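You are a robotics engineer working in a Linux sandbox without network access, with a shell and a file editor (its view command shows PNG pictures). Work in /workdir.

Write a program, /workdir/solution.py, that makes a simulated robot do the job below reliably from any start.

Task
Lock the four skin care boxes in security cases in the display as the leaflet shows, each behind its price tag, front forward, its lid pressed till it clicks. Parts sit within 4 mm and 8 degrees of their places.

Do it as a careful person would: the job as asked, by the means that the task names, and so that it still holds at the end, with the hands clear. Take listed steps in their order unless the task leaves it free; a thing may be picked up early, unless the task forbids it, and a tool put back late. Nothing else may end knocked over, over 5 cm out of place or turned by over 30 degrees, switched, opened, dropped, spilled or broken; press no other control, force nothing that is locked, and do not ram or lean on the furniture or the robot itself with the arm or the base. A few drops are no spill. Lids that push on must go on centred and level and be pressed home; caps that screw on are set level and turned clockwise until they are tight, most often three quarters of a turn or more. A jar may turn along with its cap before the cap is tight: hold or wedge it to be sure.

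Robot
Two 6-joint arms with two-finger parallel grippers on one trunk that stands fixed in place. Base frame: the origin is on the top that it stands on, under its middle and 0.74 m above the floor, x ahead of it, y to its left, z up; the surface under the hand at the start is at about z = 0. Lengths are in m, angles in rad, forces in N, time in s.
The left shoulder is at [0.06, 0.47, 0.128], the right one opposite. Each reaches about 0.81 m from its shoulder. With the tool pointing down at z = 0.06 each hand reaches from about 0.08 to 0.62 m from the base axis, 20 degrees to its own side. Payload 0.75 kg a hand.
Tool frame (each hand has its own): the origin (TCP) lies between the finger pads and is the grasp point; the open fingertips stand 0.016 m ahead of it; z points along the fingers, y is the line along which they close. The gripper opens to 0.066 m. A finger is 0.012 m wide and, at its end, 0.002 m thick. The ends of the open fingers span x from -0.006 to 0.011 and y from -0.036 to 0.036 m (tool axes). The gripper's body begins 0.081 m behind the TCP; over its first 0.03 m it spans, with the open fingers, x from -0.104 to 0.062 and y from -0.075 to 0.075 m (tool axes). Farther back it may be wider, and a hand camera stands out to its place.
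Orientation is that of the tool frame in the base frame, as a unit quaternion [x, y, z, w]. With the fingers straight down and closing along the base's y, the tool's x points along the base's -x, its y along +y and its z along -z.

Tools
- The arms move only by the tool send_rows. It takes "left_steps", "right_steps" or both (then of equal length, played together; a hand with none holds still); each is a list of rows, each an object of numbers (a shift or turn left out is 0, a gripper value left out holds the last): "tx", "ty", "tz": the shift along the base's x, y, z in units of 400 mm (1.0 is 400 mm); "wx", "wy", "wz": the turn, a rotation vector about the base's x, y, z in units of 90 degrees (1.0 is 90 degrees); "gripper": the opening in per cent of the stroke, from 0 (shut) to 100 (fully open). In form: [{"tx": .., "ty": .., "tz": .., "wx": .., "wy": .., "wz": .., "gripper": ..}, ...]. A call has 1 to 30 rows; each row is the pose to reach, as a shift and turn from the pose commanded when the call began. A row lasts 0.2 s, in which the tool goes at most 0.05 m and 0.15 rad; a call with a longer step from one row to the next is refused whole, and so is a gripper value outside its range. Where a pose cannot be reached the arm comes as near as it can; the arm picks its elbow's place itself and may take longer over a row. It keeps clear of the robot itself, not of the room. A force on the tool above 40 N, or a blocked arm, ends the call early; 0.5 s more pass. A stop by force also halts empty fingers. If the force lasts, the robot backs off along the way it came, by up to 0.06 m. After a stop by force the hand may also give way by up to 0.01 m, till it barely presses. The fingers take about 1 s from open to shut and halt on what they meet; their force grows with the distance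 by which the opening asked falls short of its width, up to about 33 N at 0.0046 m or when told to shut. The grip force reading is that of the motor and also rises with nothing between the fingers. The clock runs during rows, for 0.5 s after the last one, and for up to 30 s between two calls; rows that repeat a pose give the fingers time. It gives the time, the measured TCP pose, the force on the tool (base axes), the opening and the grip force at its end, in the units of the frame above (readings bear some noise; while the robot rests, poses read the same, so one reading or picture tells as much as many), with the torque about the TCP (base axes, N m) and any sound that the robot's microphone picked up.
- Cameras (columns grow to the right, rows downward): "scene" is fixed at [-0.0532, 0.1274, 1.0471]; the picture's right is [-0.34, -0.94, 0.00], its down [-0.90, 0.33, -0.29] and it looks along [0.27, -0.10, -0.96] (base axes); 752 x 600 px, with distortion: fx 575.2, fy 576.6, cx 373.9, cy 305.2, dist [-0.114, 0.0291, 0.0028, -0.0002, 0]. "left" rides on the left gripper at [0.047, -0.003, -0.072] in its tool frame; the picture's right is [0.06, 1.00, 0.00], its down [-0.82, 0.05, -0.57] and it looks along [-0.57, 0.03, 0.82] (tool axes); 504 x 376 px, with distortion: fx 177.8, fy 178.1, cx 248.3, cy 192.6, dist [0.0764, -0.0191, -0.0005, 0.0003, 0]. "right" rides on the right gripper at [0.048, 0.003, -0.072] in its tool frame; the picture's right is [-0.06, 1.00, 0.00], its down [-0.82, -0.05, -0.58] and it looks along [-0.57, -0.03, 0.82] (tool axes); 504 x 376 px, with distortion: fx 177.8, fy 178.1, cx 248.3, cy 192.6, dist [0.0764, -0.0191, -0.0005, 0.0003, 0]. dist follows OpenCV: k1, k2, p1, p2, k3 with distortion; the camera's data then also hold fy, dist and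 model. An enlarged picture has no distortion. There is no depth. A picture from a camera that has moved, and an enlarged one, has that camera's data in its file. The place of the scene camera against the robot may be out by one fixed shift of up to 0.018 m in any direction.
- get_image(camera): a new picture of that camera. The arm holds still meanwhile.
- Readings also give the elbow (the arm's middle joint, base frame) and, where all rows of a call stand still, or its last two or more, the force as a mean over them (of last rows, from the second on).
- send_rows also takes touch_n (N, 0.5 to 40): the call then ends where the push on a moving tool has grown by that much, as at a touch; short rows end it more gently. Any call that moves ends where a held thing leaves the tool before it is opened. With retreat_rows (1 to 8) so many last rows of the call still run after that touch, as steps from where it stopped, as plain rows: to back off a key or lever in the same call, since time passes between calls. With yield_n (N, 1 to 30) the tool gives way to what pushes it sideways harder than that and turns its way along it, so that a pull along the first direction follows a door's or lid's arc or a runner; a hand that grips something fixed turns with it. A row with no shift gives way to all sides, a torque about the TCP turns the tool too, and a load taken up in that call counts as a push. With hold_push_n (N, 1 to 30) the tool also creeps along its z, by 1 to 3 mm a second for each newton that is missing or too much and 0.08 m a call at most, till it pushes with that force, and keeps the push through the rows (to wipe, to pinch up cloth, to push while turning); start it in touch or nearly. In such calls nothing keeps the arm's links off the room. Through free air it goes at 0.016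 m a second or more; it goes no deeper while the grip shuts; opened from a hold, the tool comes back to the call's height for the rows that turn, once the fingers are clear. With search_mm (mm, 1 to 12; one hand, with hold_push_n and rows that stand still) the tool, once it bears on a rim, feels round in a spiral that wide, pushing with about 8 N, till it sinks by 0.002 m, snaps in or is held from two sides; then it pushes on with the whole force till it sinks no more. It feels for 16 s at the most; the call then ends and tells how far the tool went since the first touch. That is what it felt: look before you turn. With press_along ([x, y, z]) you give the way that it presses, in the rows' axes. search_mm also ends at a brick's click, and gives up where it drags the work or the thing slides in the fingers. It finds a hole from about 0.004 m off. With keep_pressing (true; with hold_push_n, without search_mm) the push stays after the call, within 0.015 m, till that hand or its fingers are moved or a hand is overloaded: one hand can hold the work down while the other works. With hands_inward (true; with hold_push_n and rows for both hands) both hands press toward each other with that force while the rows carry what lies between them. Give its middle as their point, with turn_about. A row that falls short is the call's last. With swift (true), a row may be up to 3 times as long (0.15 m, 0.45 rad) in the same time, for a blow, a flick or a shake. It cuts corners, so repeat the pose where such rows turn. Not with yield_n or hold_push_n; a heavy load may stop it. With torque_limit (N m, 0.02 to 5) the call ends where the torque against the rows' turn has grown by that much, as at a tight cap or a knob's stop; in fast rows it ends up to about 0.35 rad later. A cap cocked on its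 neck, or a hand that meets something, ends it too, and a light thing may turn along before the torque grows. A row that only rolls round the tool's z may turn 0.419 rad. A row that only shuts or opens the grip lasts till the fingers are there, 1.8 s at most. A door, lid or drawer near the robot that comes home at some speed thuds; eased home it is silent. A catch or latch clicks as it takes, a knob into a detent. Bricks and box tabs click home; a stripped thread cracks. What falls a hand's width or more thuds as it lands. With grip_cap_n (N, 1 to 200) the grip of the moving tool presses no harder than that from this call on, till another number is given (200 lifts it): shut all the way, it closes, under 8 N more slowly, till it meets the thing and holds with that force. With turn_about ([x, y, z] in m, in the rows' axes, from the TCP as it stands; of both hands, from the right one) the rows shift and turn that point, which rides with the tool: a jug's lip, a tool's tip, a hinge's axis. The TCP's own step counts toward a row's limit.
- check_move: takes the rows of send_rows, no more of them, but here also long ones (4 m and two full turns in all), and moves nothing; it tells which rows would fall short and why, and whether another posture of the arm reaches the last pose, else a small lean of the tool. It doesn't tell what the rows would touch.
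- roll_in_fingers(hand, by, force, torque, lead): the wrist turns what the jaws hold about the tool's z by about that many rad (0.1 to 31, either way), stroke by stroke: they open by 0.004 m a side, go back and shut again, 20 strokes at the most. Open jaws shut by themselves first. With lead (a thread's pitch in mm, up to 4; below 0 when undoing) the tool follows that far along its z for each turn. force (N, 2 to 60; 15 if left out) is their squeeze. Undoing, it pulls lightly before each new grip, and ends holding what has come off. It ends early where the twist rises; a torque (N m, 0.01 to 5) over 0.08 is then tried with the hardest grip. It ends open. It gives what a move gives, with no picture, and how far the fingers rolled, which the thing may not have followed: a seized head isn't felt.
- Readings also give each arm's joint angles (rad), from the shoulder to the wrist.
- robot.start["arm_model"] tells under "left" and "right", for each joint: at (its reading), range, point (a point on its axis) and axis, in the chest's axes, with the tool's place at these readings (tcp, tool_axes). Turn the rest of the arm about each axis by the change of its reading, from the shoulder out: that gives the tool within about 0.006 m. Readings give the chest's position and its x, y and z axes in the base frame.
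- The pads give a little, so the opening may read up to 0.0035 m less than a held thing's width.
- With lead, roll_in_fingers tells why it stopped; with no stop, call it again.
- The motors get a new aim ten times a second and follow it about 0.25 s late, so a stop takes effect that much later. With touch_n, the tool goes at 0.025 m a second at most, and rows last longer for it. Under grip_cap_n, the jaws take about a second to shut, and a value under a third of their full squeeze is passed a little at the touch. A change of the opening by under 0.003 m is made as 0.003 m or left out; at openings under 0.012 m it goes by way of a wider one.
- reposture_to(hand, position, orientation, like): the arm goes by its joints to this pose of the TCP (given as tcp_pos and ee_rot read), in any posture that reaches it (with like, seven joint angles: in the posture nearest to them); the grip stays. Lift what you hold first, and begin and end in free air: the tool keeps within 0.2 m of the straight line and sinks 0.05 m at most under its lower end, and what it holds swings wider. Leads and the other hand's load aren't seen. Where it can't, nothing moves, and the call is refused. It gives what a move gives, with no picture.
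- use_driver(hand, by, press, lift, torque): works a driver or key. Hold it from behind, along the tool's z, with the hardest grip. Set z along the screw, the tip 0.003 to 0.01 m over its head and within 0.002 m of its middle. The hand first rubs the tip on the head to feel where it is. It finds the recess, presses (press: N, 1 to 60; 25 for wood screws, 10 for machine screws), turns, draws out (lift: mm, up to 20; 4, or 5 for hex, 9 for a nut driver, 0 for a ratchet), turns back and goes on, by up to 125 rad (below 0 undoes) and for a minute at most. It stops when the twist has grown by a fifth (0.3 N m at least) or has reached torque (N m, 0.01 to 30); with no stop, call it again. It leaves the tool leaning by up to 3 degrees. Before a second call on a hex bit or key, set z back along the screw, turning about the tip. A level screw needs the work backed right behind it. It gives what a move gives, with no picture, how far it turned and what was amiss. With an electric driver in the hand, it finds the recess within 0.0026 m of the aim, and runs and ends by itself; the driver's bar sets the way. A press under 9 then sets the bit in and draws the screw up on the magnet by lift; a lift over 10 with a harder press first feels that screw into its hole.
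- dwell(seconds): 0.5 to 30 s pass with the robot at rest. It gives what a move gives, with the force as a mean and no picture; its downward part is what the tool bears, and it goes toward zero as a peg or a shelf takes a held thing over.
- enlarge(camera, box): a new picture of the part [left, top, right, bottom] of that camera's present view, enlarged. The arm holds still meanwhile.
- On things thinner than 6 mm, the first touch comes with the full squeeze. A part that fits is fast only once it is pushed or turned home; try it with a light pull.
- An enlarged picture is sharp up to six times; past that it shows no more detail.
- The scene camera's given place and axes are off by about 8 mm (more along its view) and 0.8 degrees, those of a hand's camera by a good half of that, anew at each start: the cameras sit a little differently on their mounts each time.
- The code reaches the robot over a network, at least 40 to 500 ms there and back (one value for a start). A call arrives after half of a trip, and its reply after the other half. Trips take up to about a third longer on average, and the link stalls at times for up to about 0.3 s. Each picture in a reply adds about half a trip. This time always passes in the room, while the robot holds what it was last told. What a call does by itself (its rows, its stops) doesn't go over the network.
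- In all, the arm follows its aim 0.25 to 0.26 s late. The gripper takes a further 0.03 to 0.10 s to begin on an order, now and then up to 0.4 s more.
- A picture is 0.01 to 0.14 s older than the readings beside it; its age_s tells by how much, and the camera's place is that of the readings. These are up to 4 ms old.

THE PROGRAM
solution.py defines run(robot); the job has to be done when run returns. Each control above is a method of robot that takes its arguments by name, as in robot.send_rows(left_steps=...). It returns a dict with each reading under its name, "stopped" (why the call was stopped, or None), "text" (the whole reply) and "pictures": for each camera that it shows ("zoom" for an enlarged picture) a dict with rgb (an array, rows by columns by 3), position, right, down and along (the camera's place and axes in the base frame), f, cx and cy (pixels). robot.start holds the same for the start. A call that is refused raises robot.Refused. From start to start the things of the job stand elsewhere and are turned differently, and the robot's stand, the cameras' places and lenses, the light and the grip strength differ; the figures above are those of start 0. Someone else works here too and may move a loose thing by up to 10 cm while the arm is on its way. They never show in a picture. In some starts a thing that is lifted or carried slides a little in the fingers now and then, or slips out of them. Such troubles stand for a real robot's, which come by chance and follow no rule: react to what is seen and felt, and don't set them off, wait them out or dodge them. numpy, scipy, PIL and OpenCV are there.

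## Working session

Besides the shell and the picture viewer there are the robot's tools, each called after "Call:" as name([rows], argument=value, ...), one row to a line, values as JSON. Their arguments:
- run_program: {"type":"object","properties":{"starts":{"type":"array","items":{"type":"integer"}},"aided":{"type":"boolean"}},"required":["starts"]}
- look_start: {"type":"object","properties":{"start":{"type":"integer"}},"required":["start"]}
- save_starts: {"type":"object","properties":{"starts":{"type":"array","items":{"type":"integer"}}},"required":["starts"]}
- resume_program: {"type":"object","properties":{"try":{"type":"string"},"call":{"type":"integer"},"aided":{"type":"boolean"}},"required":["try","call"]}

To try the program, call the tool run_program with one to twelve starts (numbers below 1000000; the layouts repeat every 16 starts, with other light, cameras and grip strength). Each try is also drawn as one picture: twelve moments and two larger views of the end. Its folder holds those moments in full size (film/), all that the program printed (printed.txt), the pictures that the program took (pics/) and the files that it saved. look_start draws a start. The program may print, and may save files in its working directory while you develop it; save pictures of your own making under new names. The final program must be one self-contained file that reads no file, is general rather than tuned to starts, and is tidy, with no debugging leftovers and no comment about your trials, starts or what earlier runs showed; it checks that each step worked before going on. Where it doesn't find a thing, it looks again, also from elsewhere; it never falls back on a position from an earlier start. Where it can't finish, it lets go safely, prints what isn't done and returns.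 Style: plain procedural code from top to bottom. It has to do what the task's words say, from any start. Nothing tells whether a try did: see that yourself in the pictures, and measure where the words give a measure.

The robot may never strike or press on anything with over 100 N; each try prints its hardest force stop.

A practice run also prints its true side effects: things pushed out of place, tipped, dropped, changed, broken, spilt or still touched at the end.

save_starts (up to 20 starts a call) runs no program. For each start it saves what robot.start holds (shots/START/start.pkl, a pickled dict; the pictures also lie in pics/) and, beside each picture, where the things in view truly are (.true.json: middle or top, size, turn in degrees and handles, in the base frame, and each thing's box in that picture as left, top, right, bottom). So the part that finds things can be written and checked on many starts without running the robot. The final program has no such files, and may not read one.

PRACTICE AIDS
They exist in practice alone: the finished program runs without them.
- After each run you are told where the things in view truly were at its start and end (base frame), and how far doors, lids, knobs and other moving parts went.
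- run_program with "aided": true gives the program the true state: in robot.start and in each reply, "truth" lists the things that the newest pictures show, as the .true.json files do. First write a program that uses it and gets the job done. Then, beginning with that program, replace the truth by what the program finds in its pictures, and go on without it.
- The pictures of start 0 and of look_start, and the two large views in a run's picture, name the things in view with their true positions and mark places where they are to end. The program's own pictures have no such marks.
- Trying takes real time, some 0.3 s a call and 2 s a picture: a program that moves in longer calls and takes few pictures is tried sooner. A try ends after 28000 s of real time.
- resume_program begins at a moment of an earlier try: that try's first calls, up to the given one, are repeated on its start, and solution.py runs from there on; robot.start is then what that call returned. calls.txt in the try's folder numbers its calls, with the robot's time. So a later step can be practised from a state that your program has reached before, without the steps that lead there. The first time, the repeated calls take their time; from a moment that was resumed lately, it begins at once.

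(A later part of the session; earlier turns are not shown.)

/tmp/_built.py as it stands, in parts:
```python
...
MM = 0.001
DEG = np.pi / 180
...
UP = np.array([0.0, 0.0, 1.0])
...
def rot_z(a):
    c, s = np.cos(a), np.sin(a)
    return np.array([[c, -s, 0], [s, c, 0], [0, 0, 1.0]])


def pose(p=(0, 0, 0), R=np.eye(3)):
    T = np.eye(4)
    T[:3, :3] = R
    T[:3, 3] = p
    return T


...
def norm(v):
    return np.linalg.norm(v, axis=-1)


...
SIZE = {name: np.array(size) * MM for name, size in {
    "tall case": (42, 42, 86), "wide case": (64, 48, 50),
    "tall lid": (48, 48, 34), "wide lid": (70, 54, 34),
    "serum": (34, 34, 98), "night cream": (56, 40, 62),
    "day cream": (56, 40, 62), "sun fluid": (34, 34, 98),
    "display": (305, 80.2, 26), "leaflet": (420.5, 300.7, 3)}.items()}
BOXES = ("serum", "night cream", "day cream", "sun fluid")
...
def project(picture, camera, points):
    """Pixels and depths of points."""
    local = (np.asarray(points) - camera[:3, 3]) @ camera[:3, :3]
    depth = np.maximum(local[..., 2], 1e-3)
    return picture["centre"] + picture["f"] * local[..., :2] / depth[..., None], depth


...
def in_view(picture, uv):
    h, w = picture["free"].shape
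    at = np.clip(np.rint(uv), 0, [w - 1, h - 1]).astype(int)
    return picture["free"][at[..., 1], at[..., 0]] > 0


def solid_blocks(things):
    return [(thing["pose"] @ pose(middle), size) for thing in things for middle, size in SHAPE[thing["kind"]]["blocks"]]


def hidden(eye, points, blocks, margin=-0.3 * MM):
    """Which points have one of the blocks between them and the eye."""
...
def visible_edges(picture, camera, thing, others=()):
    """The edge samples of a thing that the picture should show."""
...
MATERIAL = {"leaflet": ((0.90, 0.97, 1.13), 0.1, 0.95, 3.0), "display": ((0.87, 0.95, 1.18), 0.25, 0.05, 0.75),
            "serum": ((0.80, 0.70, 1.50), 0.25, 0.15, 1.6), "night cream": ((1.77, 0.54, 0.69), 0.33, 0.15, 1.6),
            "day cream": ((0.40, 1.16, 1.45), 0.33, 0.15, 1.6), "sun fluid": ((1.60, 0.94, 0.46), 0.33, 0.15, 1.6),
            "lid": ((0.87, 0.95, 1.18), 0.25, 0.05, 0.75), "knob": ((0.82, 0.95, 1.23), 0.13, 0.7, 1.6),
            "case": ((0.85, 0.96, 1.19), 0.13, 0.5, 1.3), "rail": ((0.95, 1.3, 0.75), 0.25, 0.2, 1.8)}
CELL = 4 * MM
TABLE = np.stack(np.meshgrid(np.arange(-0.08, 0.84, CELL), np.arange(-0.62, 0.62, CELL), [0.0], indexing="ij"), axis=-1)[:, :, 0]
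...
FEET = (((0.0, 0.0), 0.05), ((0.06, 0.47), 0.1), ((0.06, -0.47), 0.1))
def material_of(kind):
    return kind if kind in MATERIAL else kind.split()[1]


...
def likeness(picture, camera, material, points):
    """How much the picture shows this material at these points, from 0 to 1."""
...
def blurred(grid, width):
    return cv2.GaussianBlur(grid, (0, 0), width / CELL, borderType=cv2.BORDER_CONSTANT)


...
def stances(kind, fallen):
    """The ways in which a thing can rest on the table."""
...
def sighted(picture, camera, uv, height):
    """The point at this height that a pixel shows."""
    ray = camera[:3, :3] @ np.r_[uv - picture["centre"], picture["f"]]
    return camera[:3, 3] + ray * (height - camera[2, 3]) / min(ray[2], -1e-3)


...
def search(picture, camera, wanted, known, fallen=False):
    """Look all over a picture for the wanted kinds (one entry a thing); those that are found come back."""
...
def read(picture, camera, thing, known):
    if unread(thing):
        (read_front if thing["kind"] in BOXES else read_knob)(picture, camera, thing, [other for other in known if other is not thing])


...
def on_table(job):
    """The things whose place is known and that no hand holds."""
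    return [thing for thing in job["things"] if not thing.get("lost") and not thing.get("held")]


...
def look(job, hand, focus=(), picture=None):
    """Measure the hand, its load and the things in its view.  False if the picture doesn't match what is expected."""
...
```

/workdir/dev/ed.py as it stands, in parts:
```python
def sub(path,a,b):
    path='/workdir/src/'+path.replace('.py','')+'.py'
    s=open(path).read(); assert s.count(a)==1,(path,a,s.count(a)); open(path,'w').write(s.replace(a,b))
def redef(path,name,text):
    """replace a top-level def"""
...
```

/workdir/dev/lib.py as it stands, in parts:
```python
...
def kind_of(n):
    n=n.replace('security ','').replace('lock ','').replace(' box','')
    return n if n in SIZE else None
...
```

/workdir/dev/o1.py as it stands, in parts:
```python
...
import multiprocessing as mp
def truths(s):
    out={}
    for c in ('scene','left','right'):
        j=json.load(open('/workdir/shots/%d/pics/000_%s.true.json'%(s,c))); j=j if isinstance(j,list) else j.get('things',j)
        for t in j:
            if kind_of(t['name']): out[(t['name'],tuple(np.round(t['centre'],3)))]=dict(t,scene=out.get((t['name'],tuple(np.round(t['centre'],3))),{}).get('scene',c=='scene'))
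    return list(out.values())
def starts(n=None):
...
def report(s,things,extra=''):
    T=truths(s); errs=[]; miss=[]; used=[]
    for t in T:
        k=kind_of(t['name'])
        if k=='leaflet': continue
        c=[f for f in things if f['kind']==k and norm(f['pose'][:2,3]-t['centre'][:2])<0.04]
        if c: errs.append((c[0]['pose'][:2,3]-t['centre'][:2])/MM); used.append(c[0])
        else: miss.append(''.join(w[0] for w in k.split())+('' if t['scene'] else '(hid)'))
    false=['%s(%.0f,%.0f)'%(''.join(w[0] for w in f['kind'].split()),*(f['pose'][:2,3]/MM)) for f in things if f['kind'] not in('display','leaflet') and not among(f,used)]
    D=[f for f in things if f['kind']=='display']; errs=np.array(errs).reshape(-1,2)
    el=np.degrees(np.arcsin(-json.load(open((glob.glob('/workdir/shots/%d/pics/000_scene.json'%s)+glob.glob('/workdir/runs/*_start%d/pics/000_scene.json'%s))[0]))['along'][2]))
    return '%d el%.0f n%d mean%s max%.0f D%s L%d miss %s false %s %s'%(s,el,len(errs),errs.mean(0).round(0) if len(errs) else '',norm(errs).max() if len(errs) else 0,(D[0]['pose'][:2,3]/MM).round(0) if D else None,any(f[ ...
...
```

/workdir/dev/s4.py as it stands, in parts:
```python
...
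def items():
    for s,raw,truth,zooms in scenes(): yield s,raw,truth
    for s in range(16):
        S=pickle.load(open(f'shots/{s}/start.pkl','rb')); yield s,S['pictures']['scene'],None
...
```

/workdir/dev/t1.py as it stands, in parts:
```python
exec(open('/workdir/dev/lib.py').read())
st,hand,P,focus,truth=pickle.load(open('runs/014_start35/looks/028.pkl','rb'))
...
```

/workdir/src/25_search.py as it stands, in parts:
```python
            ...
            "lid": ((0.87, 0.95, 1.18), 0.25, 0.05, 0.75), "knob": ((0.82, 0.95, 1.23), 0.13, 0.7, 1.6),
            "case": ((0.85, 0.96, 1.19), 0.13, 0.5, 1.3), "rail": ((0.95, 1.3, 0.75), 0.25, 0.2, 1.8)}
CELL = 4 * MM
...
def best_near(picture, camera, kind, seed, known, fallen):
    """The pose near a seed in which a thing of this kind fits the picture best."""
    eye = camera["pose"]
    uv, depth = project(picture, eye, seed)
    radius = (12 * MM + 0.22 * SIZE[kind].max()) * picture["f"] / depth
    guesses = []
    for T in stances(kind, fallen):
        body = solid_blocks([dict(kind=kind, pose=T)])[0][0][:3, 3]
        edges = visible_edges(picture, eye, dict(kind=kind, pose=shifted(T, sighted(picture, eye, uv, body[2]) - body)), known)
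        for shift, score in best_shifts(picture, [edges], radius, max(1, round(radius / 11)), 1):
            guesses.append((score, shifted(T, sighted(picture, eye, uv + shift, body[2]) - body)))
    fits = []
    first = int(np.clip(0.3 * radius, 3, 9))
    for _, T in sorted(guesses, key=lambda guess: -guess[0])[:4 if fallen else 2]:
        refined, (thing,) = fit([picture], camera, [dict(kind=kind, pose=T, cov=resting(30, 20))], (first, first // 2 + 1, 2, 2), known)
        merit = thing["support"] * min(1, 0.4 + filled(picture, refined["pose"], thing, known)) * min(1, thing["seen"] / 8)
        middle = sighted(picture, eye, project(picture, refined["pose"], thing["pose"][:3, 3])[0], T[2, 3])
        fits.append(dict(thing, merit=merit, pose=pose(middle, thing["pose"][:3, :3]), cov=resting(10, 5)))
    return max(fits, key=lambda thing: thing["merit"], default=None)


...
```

```bash
cd /workdir; cat runs/033_start279/log.txt | cut -c1-200; cat dev/cat.py; python dev/cat.py view/a.png 3 0.6 runs/033_start279/looks/00[1-9].jpg runs/033_start279/looks/01*.jpg
```

```text
FIRST s(171,-153,49) nc(327,-281,31) dc(384,138,31) sf(328,488,49) wl(165,-281,17) wl(267,387,17) tl(420,-349,17) tl(125,250,17) wc(361,-73,25) tc(377,-180,43) tc(360,418,43) ['display', 'wide case']
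  L001 #11 t=0 l ok 0.1s arm[  3.4  -2.8   0.9 | 2.08 -3.41 -1.18] dc:0.95/37 sf:0.85/43 wl:0.66/20 tc:0.88/52
  L002 #11 t=0 r ok 0.1s arm[ -0.9   4.4   6.1 | 4.27  2.68 -0.48] nc:0.85/29 dc:0.90/33 tl:0.96/38 wc:0.91/60 tc:0.88/41
VISIT #11 [0.14 0.15 0.  ]
  L003 #14 t=23 l ok 0.0s arm[  1.8  -3.1  -2.4 | 0.81 -0.99 -0.13] s:1.00/16 tl:0.98/38
VISIT #14 [0.32 0.1  0.  ]
  L004 #16 t=26 l ok 0.1s arm[ -0.9   1.2  -0.8 | 0.06 -0.28  0.28] dc:0.76/43 wl:0.85/9 wl:0.89/41 tl:1.00/21 wc:0.99/74 tc:0.53/22
VISIT #16 [0.42 0.28 0.  ]
  L005 #18 t=29 l ok 0.1s arm[ -2.7  -0.1   0.9 | 0.25 -0.30 -0.09] s:1.00/23 dc:0.82/21 sf:0.95/18 wl:0.71/16 wl:0.98/46 tl:1.00/12 tc:0.89/68
VISIT #18 [0.26 0.34 0.  ]
  L006 #20 t=32 l ok 0.0s arm[  0.4   0.9  -0.5 |-0.42  0.23  0.06] dc:0.88/28 wl:0.94/61 tl:1.00/29 tc:0.88/7
VISIT #20 [0.25 0.5  0.  ]
  L007 #22 t=34 l ok 0.1s arm[ -1.5   1.4   1.7 | 0.37  0.49  0.06] s:0.87/21 nc:0.54/13 dc:0.87/20 sf:0.97/25 wl:1.00/37 tl:1.00/25 wc:0.76/20
VISIT #22 [ 0.14 -0.15  0.  ]
  L008 #26 t=50 r ok 0.0s arm[ -5.1  -6.6  -0.3 | 1.17 -0.73 -0.74] s:0.89/32 wl:1.00/61
VISIT #26 [ 0.32 -0.1   0.  ]
  L009 #28 t=53 r ok 0.1s arm[  1.9  -1.6  -3.0 |-0.39  0.67  0.59] s:1.00/31 nc:0.77/44 dc:1.00/26 tl:0.93/14 wc:0.97/78 tc:0.91/65
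VISIT #28 [ 0.42 -0.28  0.  ]
  L010 #31 t=63 r ok 0.0s arm[ -0.2  -1.4   0.2 |-0.19 -0.18 -0.19] s:0.86/5 nc:0.74/30 wl:1.00/55 tl:0.91/34 tc:0.78/39
VISIT #31 [ 0.26 -0.34  0.  ]
  L011 #33 t=65 r ok 0.0s arm[ -0.9   0.9   0.6 |-0.04  0.40 -0.06] nc:1.00/43 wl:1.00/63 tl:1.00/45
VISIT #33 [ 0.25 -0.5   0.  ]
  L012 #35 t=68 r ok 0.0s arm[  1.8  -2.3   0.5 | 0.07  0.27  0.11] wl:0.98/47
import sys, cv2, numpy as np
# cat.py out cols scale files...
out,cols,sc=sys.argv[1],int(sys.argv[2]),float(sys.argv[3])
ims=[cv2.imread(f) for f in sys.argv[4:]]
ims=[cv2.resize(i,None,fx=sc,fy=sc,interpolation=cv2.INTER_AREA if sc<1 else cv2.INTER_CUBIC) for i in ims]
h=max(i.shape[0] for i in ims); w=max(i.shape[1] for i in ims)
rows=(len(ims)+cols-1)//cols
c=np.zeros((rows*h,cols*w,3),np.uint8)
for k,i in enumerate(ims):
    y,x=(k//cols)*h,(k%cols)*w
    c[y:y+i.shape[0],x:x+i.shape[1]]=i
    cv2.putText(c,sys.argv[4+k].split('/')[-1][:-4],(x+4,y+14),0,0.45,(0,255,255),1)
cv2.imwrite(out,c)
```

View /workdir/view/a.png

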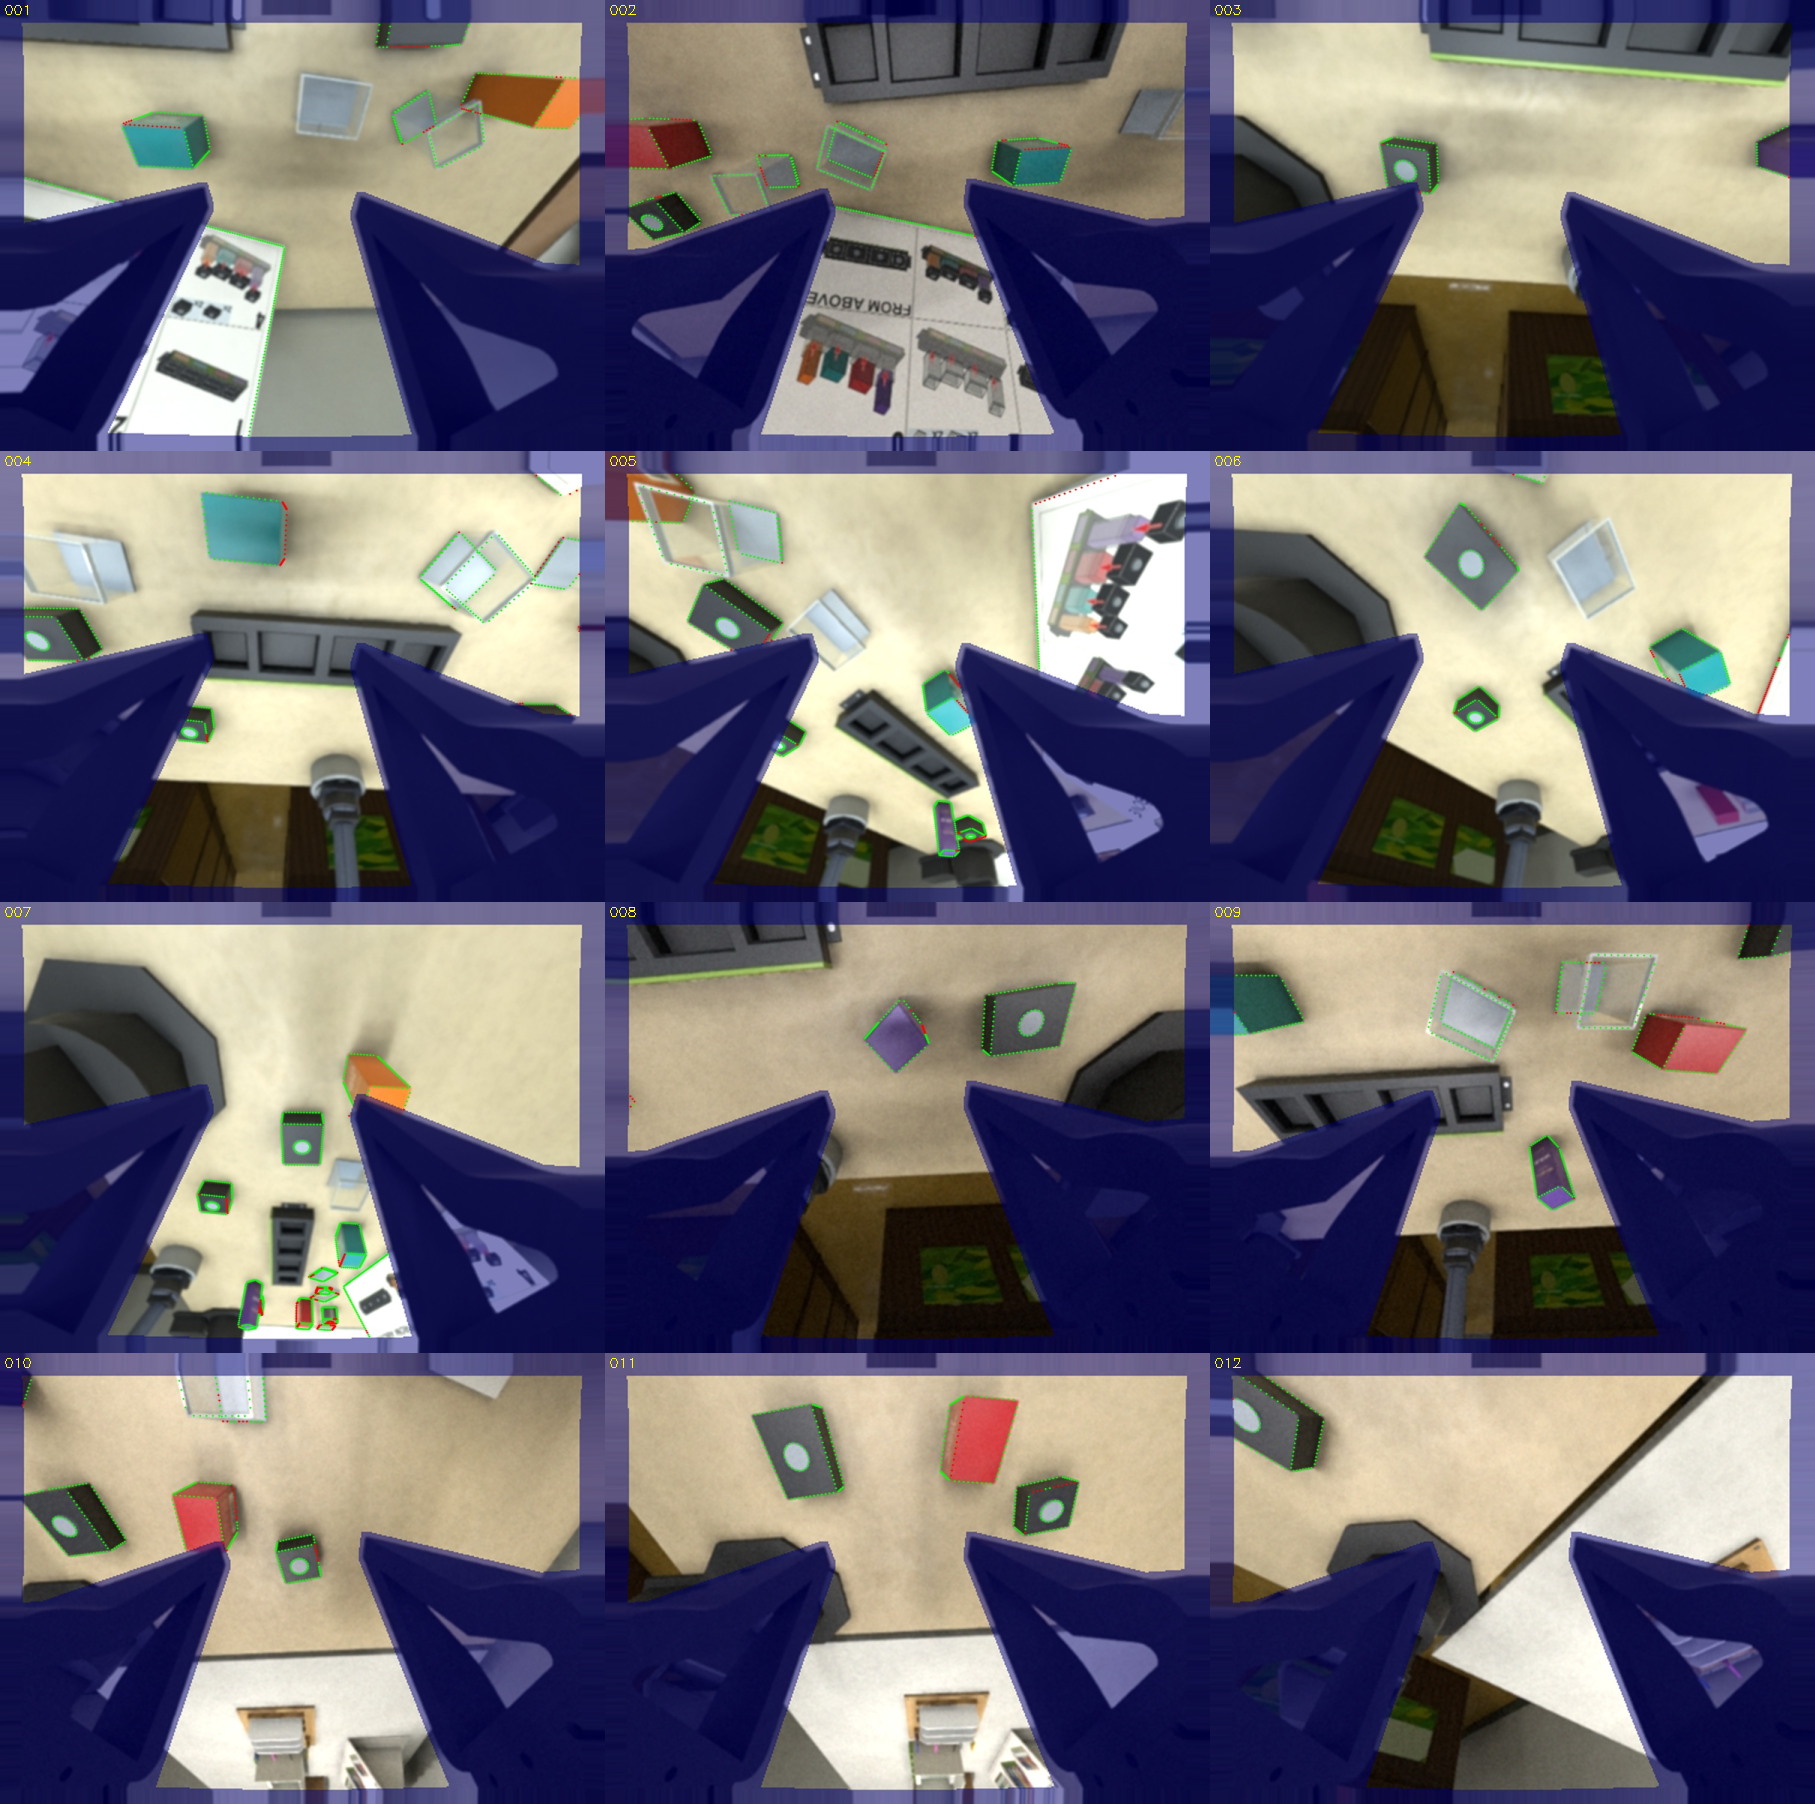

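```bash
cd /workdir; cat > dev/h1.py <<'EOF'
# hand-camera search benchmark: leave one thing out of each probe view
import sys; sys.path.insert(0,'/workdir/dev')
from o1 import *
def load_look(f):
    st,hand,P,focus,truth=pickle.load(open(f,'rb')); job=pickle.loads(st); P=dict(P,rgb=P['rgb'].astype(np.float32))
    ok=look(job,hand,picture=P); return job,hand,ok
KINDS=sys.argv[2].split(',') if len(sys.argv)>2 else None
def ab(k): return ''.join(w[0] for w in k.split())
def one(r):
    s=int(r.split('start')[-1]); T=[t for t in truths(s)]; res={}; false=[]; t0=time.time()
    for f in sorted(glob.glob(r+'/looks/*.pkl')):
        job,hand,ok=load_look(f); P,eye=job[hand]['picture'],job[hand]['eye']
        for n,t in enumerate(T):
            k=kind_of(t['name'])
            if KINDS and ab(k) not in KINDS: continue
            known=[o for o in on_table(job) if not(o['kind']==k and (k in('display','leaflet') or norm(o['pose'][:2,3]-t['centre'][:2])<0.04))]
            if k=='leaflet': amount=0
            else: amount=visible_edges(P,eye['pose'],dict(kind=k,pose=pose(t['centre'],rot_z(t['yaw']*DEG))),known)['weight'].sum()
            got=[g for g in search(P,eye,[k],known) if g['merit']>0.65]
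            tol=0.05 if k=='leaflet' else 0.012
            hit=[g for g in got if norm(g['pose'][:2,3]-t['centre'][:2])<tol]
            other=[g for g in got if not any(kind_of(u['name'])==k and norm(g['pose'][:2,3]-u['centre'][:2])<tol for u in T)]
            false+=['%s:%s(%.0f,%.0f)m%.2f/%.0f'%(f[-7:-4],ab(k),*(g['pose'][:2,3]/MM),g['merit'],g['seen']) for g in other]
            res.setdefault((n,ab(k)),[]).append((f[-7:-4],amount,bool(hit),bool(got)))
    return s,res,false,time.time()-t0
if __name__=='__main__':
    cv2.setNumThreads(1); tot={}
    with mp.Pool(2) as p:
        for s,res,false,dt in p.imap(one,sorted(glob.glob('/workdir/runs/'+sys.argv[1]))):
            print(s,' '.join('%s:%d'%(k,sum(h for _,a,h,g in v)) for (n,k),v in res.items()),'FALSE',false,'%.0fs'%dt)
            print('    missed:',' '.join('%s@%s/%.0f'%(k,f,a) for (n,k),v in res.items() for f,a,h,g in v if a>30 and not g),flush=True)
            for (n,k),v in res.items():
                for f,a,h,g in v:
                    if a>25 and (h or not g): tot.setdefault(k,[]).append(h)
    print({k:'%d/%d'%(sum(v),len(v)) for k,v in tot.items()})
EOF
OMP_NUM_THREADS=1 timeout 570 python dev/h1.py '033_*'
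```

```text
202 tc:4 s:6 wc:7 nc:4 wc:4 dc:6 tc:7 sf:5 tl:5 wl:4 wl:5 tl:6 FALSE ['001:wl(571,187)m0.66/8', '001:wl(571,187)m0.66/8'] 14s
    missed: tc@004/32 nc@010/31 wl@004/33
209 tc:4 s:5 wc:5 nc:4 wc:5 dc:4 tc:4 sf:4 tl:5 wl:4 wl:2 tl:3 FALSE [] 15s
    missed: tc@004/35 dc@004/41 sf@005/42
211 tc:2 s:5 wc:6 nc:1 wc:6 dc:6 tc:5 sf:2 tl:5 wl:4 wl:5 tl:2 FALSE ['007:nc(447,-209)m0.96/15'] 15s
    missed: 
218 tc:4 s:6 wc:6 nc:4 wc:2 dc:6 tc:5 sf:5 tl:5 wl:6 wl:7 tl:4 FALSE ['002:tc(268,-330)m0.66/15', '008:tc(253,-319)m0.84/10', '008:tc(253,-319)m0.84/10', '009:tc(320,215)m0.80/17'] 17s
    missed: tc@004/32 wc@009/33 nc@010/33
223 tc:3 s:7 wc:3 nc:3 wc:5 dc:7 tc:3 sf:2 tl:3 wl:4 wl:5 tl:3 FALSE ['006:tc(522,267)m0.72/12'] 16s
    missed: nc@010/39 tc@004/35
235 tc:5 s:5 wc:7 nc:6 wc:5 dc:6 tc:3 sf:4 tl:5 wl:5 wl:6 tl:2 FALSE ['008:tc(53,196)m0.69/14', '008:tc(53,196)m0.69/14'] 18s
    missed: tc@004/36 tl@009/33 tl@011/45
264 tc:4 s:6 wc:4 nc:4 wc:5 dc:6 tc:3 sf:2 tl:4 wl:3 wl:6 tl:4 FALSE ['006:wc(340,425)m0.87/38', '007:wc(606,363)m1.00/9', '007:wc(606,363)m1.00/9', '010:wc(807,-376)m0.76/7', '010:wc(807,-376)m0.76/7'] 16s
    missed: 
279 tc:2 s:5 wc:6 nc:3 wc:3 dc:7 tc:2 sf:3 tl:5 wl:4 wl:5 tl:3 FALSE ['003:tc(249,116)m0.69/32', '003:tc(249,116)m0.69/32', '010:tc(600,-173)m0.92/12', '010:tc(600,-173)m0.92/12'] 16s
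    missed: nc@009/52 nc@010/45 tc@004/32
282 tc:5 s:6 wc:4 nc:4 wc:4 dc:6 tc:6 sf:5 tl:5 wl:4 wl:3 tl:5 FALSE ['002:wc(248,-340)m0.65/23', '005:wl(266,-308)m0.68/14', '009:wc(323,224)m0.80/17'] 15s
    missed: wc@007/38 nc@010/34 wc@005/32 wl@004/33 wl@010/40 wl@012/48
299 tc:5 s:5 wc:5 nc:5 wc:5 dc:6 tc:3 sf:4 tl:6 wl:5 wl:5 tl:3 FALSE ['003:tc(230,420)m0.84/12', '003:tc(230,420)m0.84/12', '006:wc(484,118)m0.65/13', '008:tc(53,196)m0.84/14', '008:tc(53,196)m0.84/14'] 17s
    missed: wc@002/48 wc@009/44 wc@005/32 tc@004/38
356 tc:4 s:5 wc:5 nc:2 wc:2 dc:6 tc:4 sf:3 tl:5 wl:3 wl:2 tl:6 FALSE [] 14s
    missed: s@008/34 nc@009/56 nc@010/35 wl@010/43
359 tc:3 s:4 wc:5 nc:4 wc:5 dc:7 tc:2 sf:3 tl:4 wl:4 wl:5 tl:4 FALSE ['010:tc(600,-169)m1.00/10', '010:tc(600,-169)m1.00/10'] 15s
    missed: s@008/33 nc@009/54 tc@004/31
{'tc': '79/88', 's': '36/38', 'wc': '107/113', 'nc': '32/41', 'dc': '64/65', 'sf': '34/35', 'tl': '81/87', 'wl': '93/100'}
```

```bash
cd /workdir; python - <<'EOF'
import json,glob
j=json.load(open('shots/279/pics/000_scene.true.json')); j=j if isinstance(j,list) else j.get('things',j)
for t in j: print(t)
import collections
C=collections.Counter()
for f in glob.glob('shots/*/pics/000_*.true.json'):
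    j=json.load(open(f)); j=j if isinstance(j,list) else j.get('things',j)
    for t in j: C[t['name']]+=1
print(C)
EOF
cat dev/o4.py dev/o5.py
```

```text
{'name': 'tall security case', 'centre': [0.359, 0.42, 0.043], 'size': [0.042, 0.042, 0.086], 'yaw': -54.0, 'tilt': 0, 'foot_top_z': [0.0, 0.086], 'box': [260, 241, 279, 277]}
{'name': 'serum box', 'centre': [0.171, -0.152, 0.049], 'size': [0.034, 0.034, 0.098], 'yaw': 128.0, 'tilt': 0, 'foot_top_z': [0.0, 0.098], 'box': [418, 342, 439, 388]}
{'name': 'wide security case', 'centre': [0.346, 0.31, 0.025], 'size': [0.064, 0.048, 0.05], 'yaw': -94.0, 'tilt': 0, 'foot_top_z': [0.0, 0.05], 'box': [297, 263, 316, 292]}
{'name': 'night cream box', 'centre': [0.327, -0.279, 0.031], 'size': [0.056, 0.04, 0.062], 'yaw': -97.0, 'tilt': 0, 'foot_top_z': [0.0, 0.062], 'box': [493, 334, 524, 373]}
{'name': 'wide security case', 'centre': [0.361, -0.072, 0.025], 'size': [0.064, 0.048, 0.05], 'yaw': -119.0, 'tilt': 0, 'foot_top_z': [0.0, 0.05], 'box': [418, 302, 451, 338]}
{'name': 'day cream box', 'centre': [0.385, 0.14, 0.031], 'size': [0.056, 0.04, 0.062], 'yaw': -92.0, 'tilt': 0, 'foot_top_z': [0.0, 0.062], 'box': [351, 271, 377, 305]}
{'name': 'tall security case', 'centre': [0.377, -0.178, 0.043], 'size': [0.042, 0.042, 0.086], 'yaw': -94.0, 'tilt': 0, 'foot_top_z': [0.0, 0.086], 'box': [464, 302, 491, 346]}
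{'name': 'sun fluid box', 'centre': [0.329, 0.489, 0.049], 'size': [0.034, 0.034, 0.098], 'yaw': -89.0, 'tilt': 0, 'foot_top_z': [0.0, 0.098], 'box': [232, 235, 253, 275]}
{'name': 'tall lock lid', 'centre': [0.125, 0.249, 0.017], 'size': [0.048, 0.048, 0.034], 'yaw': -94.0, 'tilt': 0, 'foot_top_z': [0.0, 0.034], 'box': [253, 318, 282, 345]}
{'name': 'wide lock lid', 'centre': [0.267, 0.389, 0.017], 'size': [0.07, 0.054, 0.034], 'yaw': -87.0, 'tilt': 0, 'foot_top_z': [0.0, 0.034], 'box': [240, 273, 276, 301]}
{'name': 'wide lock lid', 'centre': [0.165, -0.28, 0.017], 'size': [0.07, 0.054, 0.034], 'yaw': -86.0, 'tilt': 0, 'foot_top_z': [0.0, 0.034], 'box': [459, 382, 500, 418]}
{'name': 'tall lock lid', 'centre': [0.419, -0.346, 0.017], 'size': [0.048, 0.048, 0.034], 'yaw': -81.0, 'tilt': 0, 'foot_top_z': [0.0, 0.034], 'box': [542, 333, 563, 360]}
{'name': 'security case leaflet', 'centre': [0.589, 0.034, 0.133], 'size': [0.42, 0.193, 0.265], 'yaw': -109.0, 'tilt': 0, 'foot_top_z': [0.0, 0.265], 'box': [360, 154, 521, 322]}
Counter({'tall security case': 1056, 'wide security case': 1056, 'wide lock lid': 1056, 'tall lock lid': 1011, 'serum box': 528, 'night cream box': 528, 'day cream box': 528, 'security case leaflet': 528, 'sun fluid box': 522, 'shelf divider': 9})
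import sys; sys.path.insert(0,'/workdir/dev')
from o1 import *
def one(s):
    st=pickle.load(open('/workdir/shots/%d/start.pkl'%s,'rb')); t0=time.time()
    picture=prepare(st['pictures']['scene'])
    given=dict(pose=picture['given'],cov=spread(12,0.8))
    camera,plates=align(picture,given,[STAND],[],45); m=match(plates)
    picture['free']&=1-robot_cover(dict(reply=st,scene=camera),picture)
    things=search(picture,camera,[k for k in COUNT for _ in range(COUNT[k])],[])
    for reaches in ((5,3,2,2),(8,5,3,2,2)):
        camera,(_,*things)=fit([picture],dict(given,pose=camera['pose'],prior=given['pose']),[STAND]+[dict(t,cov=resting(10,5)) for t in things],reaches)
    things=[t for t in things if t['support']>0.5]
    pickle.dump((picture,camera,things),open('/tmp/o4_%d.pkl'%s,'wb'))
    return report(s,things,'plates %.2f %.0fs'%(m,time.time()-t0))
if __name__=='__main__':
    cv2.setNumThreads(1)
    with mp.Pool(2) as p:
        for r in p.imap(one,starts(int(sys.argv[1]))): print(r,flush=True)
import sys; sys.path.insert(0,'/workdir/dev')
from o1 import *
ims=[]
for s in map(int,sys.argv[1:]):
    P,cam,things=pickle.load(open('/tmp/o4_%d.pkl'%s,'rb'))
    im=np.clip(P['rgb']*1.5,0,255).astype(np.uint8)[:,:,::-1].copy()
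    uv=project(P,cam['pose'],np.array([(x,y,z) for x in(0,0.6) for y in(-0.52,0.52) for z in(0,0.1)]))[0]; lo=np.clip(uv.min(0),0,[752,600]); hi=np.clip(uv.max(0),0,[752,600]); k=min(620/(hi-lo)[0],470/(hi-lo)[1])
    M=np.array([[k,0,-k*lo[0]],[0,k,-k*lo[1]]]); im=cv2.warpAffine(im,M,(620,470),flags=cv2.INTER_CUBIC)
    fr=cv2.warpAffine(P['free'],M,(620,470)); cv2.drawContours(im,cv2.findContours(fr,cv2.RETR_LIST,cv2.CHAIN_APPROX_NONE)[0],-1,(255,0,255),1)
    for t in things:
        for u in visible_edges(P,cam['pose'],t,things)['uv']: cv2.circle(im,tuple(np.rint((u*k+M[:,2])*16).astype(int)),12,(0,255,0),-1,cv2.LINE_AA,4)
    cv2.putText(im,str(s),(4,16),0,0.6,(0,255,255),2); ims.append(im)
grid(ims,3,'view/a.png')
```

```bash
cd /workdir; python - <<'EOF'
import json,glob,numpy as np
L={}
for f in sorted(glob.glob('shots/*/pics/000_*.true.json')):
    j=json.load(open(f)); j=j if isinstance(j,list) else j.get('things',j)
    for t in j:
        if t['name']=='shelf divider': print(f,t)
        if 'leaflet' in t['name']: L[int(f.split('/')[1])]=t['centre'][:2]+[t['yaw']]
for m in range(16): print(m,sorted(set(tuple(v) for s,v in L.items() if s%16==m))[:4])
EOF
```

```text
shots/1/pics/000_left.true.json {'name': 'shelf divider', 'centre': [0.285, -0.85, 0.037], 'size': [0.004, 0.133, 0.058], 'yaw': -90.0, 'tilt': 0, 'foot_top_z': [0.008, 0.066]}
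shots/1/pics/000_right.true.json {'name': 'shelf divider', 'centre': [0.285, -0.85, 0.037], 'size': [0.004, 0.133, 0.058], 'yaw': -90.0, 'tilt': 0, 'foot_top_z': [0.008, 0.066]}
shots/1/pics/000_scene.true.json {'name': 'shelf divider', 'centre': [0.285, -0.85, 0.037], 'size': [0.004, 0.133, 0.058], 'yaw': -90.0, 'tilt': 0, 'foot_top_z': [0.008, 0.066], 'box': [596, 130, 649, 169]}
shots/209/pics/000_left.true.json {'name': 'shelf divider', 'centre': [0.285, -0.85, 0.037], 'size': [0.004, 0.133, 0.058], 'yaw': -90.0, 'tilt': 0, 'foot_top_z': [0.008, 0.066]}
shots/209/pics/000_right.true.json {'name': 'shelf divider', 'centre': [0.285, -0.85, 0.037], 'size': [0.004, 0.133, 0.058], 'yaw': -90.0, 'tilt': 0, 'foot_top_z': [0.008, 0.066]}
shots/209/pics/000_scene.true.json {'name': 'shelf divider', 'centre': [0.285, -0.85, 0.037], 'size': [0.004, 0.133, 0.058], 'yaw': -90.0, 'tilt': 0, 'foot_top_z': [0.008, 0.066], 'box': [617, 182, 651, 209]}
shots/337/pics/000_left.true.json {'name': 'shelf divider', 'centre': [0.285, -0.85, 0.037], 'size': [0.004, 0.133, 0.058], 'yaw': -90.0, 'tilt': 0, 'foot_top_z': [0.008, 0.066]}
shots/337/pics/000_right.true.json {'name': 'shelf divider', 'centre': [0.285, -0.85, 0.037], 'size': [0.004, 0.133, 0.058], 'yaw': -90.0, 'tilt': 0, 'foot_top_z': [0.008, 0.066]}
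shots/337/pics/000_scene.true.json {'name': 'shelf divider', 'centre': [0.285, -0.85, 0.037], 'size': [0.004, 0.133, 0.058], 'yaw': -90.0, 'tilt': 0, 'foot_top_z': [0.008, 0.066], 'box': [741, 197, 770, 255]}
0 [(0.576, 0.098, -89.0), (0.576, 0.099, -89.0)]
1 [(0.537, -0.127, -71.0)]
2 [(0.621, 0.089, -100.0)]
3 [(0.584, 0.14, -88.0), (0.584, 0.141, -88.0)]
4 [(0.606, -0.025, -72.0)]
5 [(0.58, 0.136, -92.0)]
6 [(0.613, 0.01, -90.0)]
7 [(0.589, 0.034, -109.0)]
8 [(0.594, 0.172, -71.0)]
9 [(0.579, -0.033, -79.0)]
10 [(0.504, 0.017, -94.0)]
11 [(0.52, -0.06, -91.0)]
12 [(0.585, -0.049, -86.0), (0.585, -0.048, -86.0)]
13 [(0.586, -0.101, -86.0)]
14 [(0.518, -0.087, -79.0)]
15 [(0.553, -0.063, -88.0)]
```

```bash
cd /workdir; cat > dev/disp.py <<'EOF'
import sys; sys.path.insert(0,'/workdir/dev')
from lib import *
D={}
for f in sorted(glob.glob('/workdir/runs/0[12]*/state_0*.pkl')):
    try: j=pickle.load(open(f,'rb'))
    except Exception: continue
    s=int(f.split('start')[1].split('/')[0])
    for t in j['things']:
        if t['kind']=='display': D.setdefault(s%16,{})[s]=np.r_[t['pose'][:2,3]/MM,np.degrees(np.arctan2(t['pose'][1,0],t['pose'][0,0]))]
for m in sorted(D): print(m,np.median(list(D[m].values()),axis=0).round(1),len(D[m]))
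EOF
python dev/disp.py
```

```text
0 [214.    9.7 -90. ] 1
1 [215.5  11.1 -89.9] 2
2 [265.3   9.5 -90. ] 1
3 [265.   59.1 -90. ] 1
4 [265.3   9.5 -90. ] 1
5 [264.4  59.8 -90. ] 1
6 [265.3   9.6 -90. ] 1
7 [264.8  59.  -90. ] 1
8 [263.4  59.9 -90.3] 1
9 [265.  -40.3 -90. ] 1
10 [214.    9.7 -90. ] 1
11 [215.3  10.4 -90. ] 2
12 [215.4 -38.7 -90. ] 1
13 [264.5 -39.8 -90. ] 1
14 [165.2 -40.  -89.9] 1
15 [264.4  59.7 -90. ] 1
```

```bash
cd /workdir; python - <<'EOF'
import sys; sys.path.insert(0,'dev')
from ed import *
s=open('dev/o1.py').read()
s=s.replace("    return list(out.values())","    x,y=DISP[s%16]; return list(out.values())+[dict(name='display',centre=[x/1000,y/1000,0.013],yaw=-90.,scene=True)]")
s=s.replace("def truths(s):","DISP=[(215,10),(215,10),(265,10),(265,60),(265,10),(265,60),(265,10),(265,60),(265,60),(265,-40),(215,10),(215,10),(215,-40),(265,-40),(165,-40),(265,60)]\ndef truths(s):")
s=s.replace("        if k=='leaflet': continue\n","        if k=='leaflet':\n            extra+=' leaf%s'%[tuple(np.round((f['pose'][:2,3]-t['centre'][:2])/MM).astype(int).tolist())+(round(f['support'],2),) for f in things if f['kind']==k]; continue\n")
open('dev/o1.py','w').write(s)
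s=open('dev/lib.py').read()
s=s.replace(".replace(' box','')",".replace(' box','').replace('case leaflet','leaflet')")
open('dev/lib.py','w').write(s)
EOF
cat dev/ed.py; OMP_NUM_THREADS=1 timeout 570 python dev/h1.py '033_*' d,l; OMP_NUM_THREADS=1 python dev/o7.py '033_*' '024_*'
```

```text
def sub(path,a,b):
    path='/workdir/src/'+path.replace('.py','')+'.py'
    s=open(path).read(); assert s.count(a)==1,(path,a,s.count(a)); open(path,'w').write(s.replace(a,b))
def redef(path,name,text):
    """replace a top-level def"""
    import re
    path='/workdir/src/'+path.replace('.py','')+'.py'; s=open(path).read()
    m=re.search(r'^def %s\(.*?(?=^\S|\Z)'%name,s,re.S|re.M) if False else None
    a=s.index('def %s('%name); assert a==0 or s[a-1]=='\n'
    m=re.search(r'\n\n\n(?=\S)|\Z',s[a:]); b=a+m.start()
    open(path,'w').write(s[:a]+text.strip('\n')+('\n' if b==len(s) else '')+s[b:] if text else s[:a]+s[b:].lstrip('\n'))
202 l:0 d:1 FALSE ['002:l(563,-71)m0.66/20'] 4s
    missed: d@002/62 d@004/171 d@005/182 d@006/98 d@007/117 d@008/358 d@009/171
209 l:0 d:3 FALSE [] 3s
    missed: d@001/95 d@003/336 d@004/180 d@006/124 d@009/180
211 l:1 d:2 FALSE [] 3s
    missed: d@003/200 d@005/216 d@006/50 d@007/118 d@008/144 d@009/237
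218 l:0 d:3 FALSE ['001:l(695,39)m0.87/42'] 3s
    missed: d@001/133 d@004/182 d@005/182 d@006/117 d@009/163
223 l:0 d:3 FALSE [] 3s
    missed: d@001/110 d@003/187 d@005/215 d@006/64 d@008/132 d@009/238
235 l:0 d:2 FALSE [] 3s
    missed: d@001/99 d@004/177 d@005/189 d@006/109 d@008/330 d@009/169
264 l:0 d:2 FALSE [] 3s
    missed: d@001/150 d@002/163 d@003/195 d@005/205 d@006/66 d@008/140 d@009/237
279 l:0 d:2 FALSE [] 3s
    missed: d@001/72 d@002/187 d@003/192 d@006/46 d@007/119 d@008/142 d@009/246
282 l:0 d:2 FALSE ['001:l(680,50)m0.78/47', '002:l(678,-68)m0.79/57'] 3s
    missed: d@001/121 d@004/177 d@005/182 d@006/108 d@007/118 d@009/162
299 l:0 d:3 FALSE [] 4s
    missed: d@001/111 d@004/188 d@005/188 d@006/122 d@009/169
356 l:1 d:3 FALSE [] 3s
    missed: d@001/188 d@002/161 d@003/166 d@005/198 d@006/64 d@009/255
359 l:0 d:3 FALSE [] 3s
    missed: d@002/206 d@003/195 d@006/79 d@008/135 d@009/261
{'d': '29/100'}
112 el70 n13 mean[ 0. -0.] max1 D[215.  10.] L1 miss [] false [] zooms 0/6 3s leaf[(-19, -1, np.float64(0.95))]
113 el37 n11 mean[1. 1.] max3 D[216.  10.] L1 miss ['tc', 's'] false [] zooms 0/6 3s leaf[(-18, -6, 1)]
114 el78 n13 mean[ 1. -1.] max2 D[266.   9.] L1 miss [] false [] zooms 0/6 3s leaf[(-18, 4, np.float64(0.99))]
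115 el36 n2 mean[1. 0.] max1 DNone L0 miss ['tc', 's', 'wc', 'nc', 'wc', 'tc', 'tl', 'wl', 'wl', 'tl', 'd'] false [] zooms 0/2 2s leaf[]
116 el52 n12 mean[ 0. -1.] max3 D[265.   9.] L1 miss ['sf'] false [] zooms 0/5 3s leaf[(-19, -7, np.float64(1.0))]
117 el73 n13 mean[ 1. -1.] max2 D[266.  59.] L1 miss [] false [] zooms 0/6 2s leaf[(-19, 0, np.float64(1.0))]
118 el67 n12 mean[ 1. -1.] max3 D[266.   9.] L1 miss [] false ['tl(239,-410)'] zooms 0/6 3s leaf[(-19, -1, np.float64(1.0))]
119 el76 n13 mean[ 0. -1.] max2 D[265.  59.] L1 miss [] false [] zooms 0/6 3s leaf[(-18, 6, np.float64(0.98))]
120 el75 n12 mean[-0. -1.] max2 D[265.  59.] L1 miss ['wc'] false [] zooms 3/7 3s leaf[(-18, -7, np.float64(0.99))]
121 el70 n13 mean[ 1. -0.] max2 D[266. -40.] L1 miss [] false [] zooms 0/6 3s leaf[(-18, -4, np.float64(0.97))]
122 el68 n13 mean[1. 1.] max2 D[216.  11.] L1 miss [] false [] zooms 0/6 3s leaf[(-19, 2, np.float64(0.99))]
123 el70 n13 mean[ 1. -1.] max2 D[216.   9.] L1 miss [] false [] zooms 0/6 3s leaf[(-19, -1, np.float64(0.93))]
202 el36 n13 mean[ 0. -0.] max2 D[216.  10.] L1 miss [] false [] zooms 0/8 3s leaf[(-20, -20, np.float64(0.68))]
209 el35 n12 mean[1. 1.] max3 D[216.  10.] L1 miss ['s'] false [] zooms 0/6 3s leaf[(-19, -6, 1)]
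211 el40 n12 mean[0. 1.] max2 D[265.  61.] L1 miss ['tl'] false [] zooms 0/6 2s leaf[(-19, 1, np.float64(0.89))]
218 el34 n10 mean[1. 1.] max3 D[216.  11.] L1 miss ['tc', 'wc', 'tl'] false [] zooms 0/7 2s leaf[(-18, 3, np.float64(0.86))]
223 el19 n11 mean[1. 1.] max3 D[266.  61.] L1 miss ['tc', 'wc'] false [] zooms 3/9 4s leaf[(-18, -1, np.float64(0.75))]
235 el37 n10 mean[ 1. -1.] max2 D[216.  10.] L1 miss ['nc', 'dc', 'tl'] false [] zooms 0/6 2s leaf[(-18, -1, np.float64(0.94))]
264 el41 n12 mean[ 2. -1.] max3 D[266.  59.] L1 miss ['tc'] false [] zooms 0/7 3s leaf[(-16, -7, np.float64(1.0))]
279 el34 n11 mean[-0. -1.] max3 DNone L1 miss ['wc', 'd'] false [] zooms 0/6 3s leaf[(-19, 4, np.float64(0.97))]
282 el34 n11 mean[ 0. -1.] max2 D[216.   9.] L1 miss ['tc', 'tl'] false [] zooms 0/8 2s leaf[(-19, -1, np.float64(0.99))]
299 el24 n10 mean[ 1. -1.] max3 D[216.  10.] L1 miss ['tl', 'wl', 'tl'] false [] zooms 0/8 3s leaf[(-19, -2, np.float64(1.0))]
356 el29 n8 mean[0. 0.] max2 D[265.  10.] L1 miss ['tc', 's', 'wc', 'nc', 'tc'] false [] zooms 0/8 2s leaf[(-18, -5, np.float64(1.0))]
359 el45 n12 mean[0. 0.] max1 D[265.  60.] L1 miss ['tc'] false [] zooms 0/6 3s leaf[(-18, 8, np.float64(0.97))]
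```

```bash
cd /workdir; python - <<'EOF'
import sys; sys.path.insert(0,'dev')
from ed import *
redef('25_search','seeds','''
def footprint(kind, T):
    """Weights on the table's cells round a thing's middle: for those under it, and against those just beside it."""
    ticks = np.arange(-50, 51) * CELL
    beyond = (np.abs(np.stack(np.meshgrid(ticks, ticks, indexing="ij"), axis=-1) @ T[:2, :2]) - SIZE[kind][:2] / 2).max(axis=-1)
    under, beside = beyond < 0, (beyond > 8 * MM) & (beyond < 28 * MM)
    return under / under.sum() - beside / beside.sum()


def seeds(picture, camera, kind, known, fallen):
    """Places where a patch of this kind's material shows.  An upright lid is told by its knob, the display by its footprint."""
    material, width = material_of(kind), np.sqrt(SIZE[kind][:2].prod())
    height = solid_blocks([dict(kind=kind, pose=stances(kind, False)[0])])[0][0][2, 3]
    points = TABLE + UP * (SIZE[kind][2] if material == "lid" else height)
    alike = likeness(picture, camera, material, points)
    shown = in_view(picture, project(picture, camera, points)[0])
    tested = shown & ((alike > 0.05) | (material == "display"))
    shown[tested] = ~hidden(camera[:3, 3], points[tested] + 0.02 * (points[tested] - camera[:3, 3]), solid_blocks(known), 3 * MM)
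    for middle, radius in FEET:
        shown[norm(TABLE[..., :2] - middle) < radius] = False
    alike = alike * shown
    merits = [blurred(alike, 0.3 * width) - 0.7 * blurred(alike, 0.9 * width)]
    if material == "lid":
        hole = cv2.morphologyEx(alike, cv2.MORPH_CLOSE, np.ones((8, 8), np.uint8), borderValue=0) - alike
        merits = [blurred(hole * likeness(picture, camera, "knob", points), 8 * MM)] + merits * fallen
    if material == "display":
        merits = [np.max([cv2.filter2D(alike - 0.5 * shown, -1, footprint(kind, T), borderType=cv2.BORDER_CONSTANT)
                          for T in stances(kind, False)[::2]], axis=0)]
    places, span = [], 2 * int(0.4 * width / CELL) + 1
    for merit in merits:
        peaks = np.argwhere((merit >= cv2.dilate(merit, np.ones((span, span), np.uint8))) & (merit > 0.1))
        for i, j in sorted(peaks, key=lambda at: -merit[at[0], at[1]])[:4 if kind in MATERIAL else 12]:
            patch = alike * (norm(points - points[i, j]) < 1.2 * SIZE[kind].max())
            point = np.tensordot(patch, points) / patch.sum() if kind in BOXES else points[i, j]
            places.append(sighted(picture, camera, project(picture, camera, point)[0], height))
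    return places
''')
sub('25_search',''', "rail": ((0.95, 1.3, 0.75), 0.25, 0.2, 1.8)}''','}')
sub('25_search','radius = (12 * MM + 0.22 * SIZE[kind].max()) * picture["f"] / depth','radius = (30 * MM if kind == "display" else 12 * MM + 0.22 * SIZE[kind].max()) * picture["f"] / depth')
EOF
OMP_NUM_THREADS=1 timeout 570 python dev/h1.py '033_*' d
```

```text
202 d:4 FALSE [] 10s
    missed: d@002/62 d@005/182 d@006/98 d@007/117
209 d:7 FALSE [] 8s
    missed: d@001/95
211 d:6 FALSE [] 9s
    missed: d@007/118 d@008/144
218 d:6 FALSE [] 9s
    missed: d@001/133 d@005/182
223 d:7 FALSE [] 9s
    missed: d@001/110 d@005/215
235 d:6 FALSE [] 9s
    missed: d@001/99 d@005/189
264 d:6 FALSE [] 10s
    missed: d@001/150 d@002/163 d@005/205
279 d:5 FALSE [] 9s
    missed: d@001/72 d@006/46 d@007/119 d@008/142
282 d:4 FALSE [] 9s
    missed: d@001/121 d@005/182 d@006/108 d@007/118
299 d:6 FALSE [] 9s
    missed: d@001/111 d@005/188
356 d:6 FALSE [] 9s
    missed: d@005/198 d@006/64 d@008/149
359 d:7 FALSE [] 9s
    missed: d@008/135
{'d': '70/100'}
```

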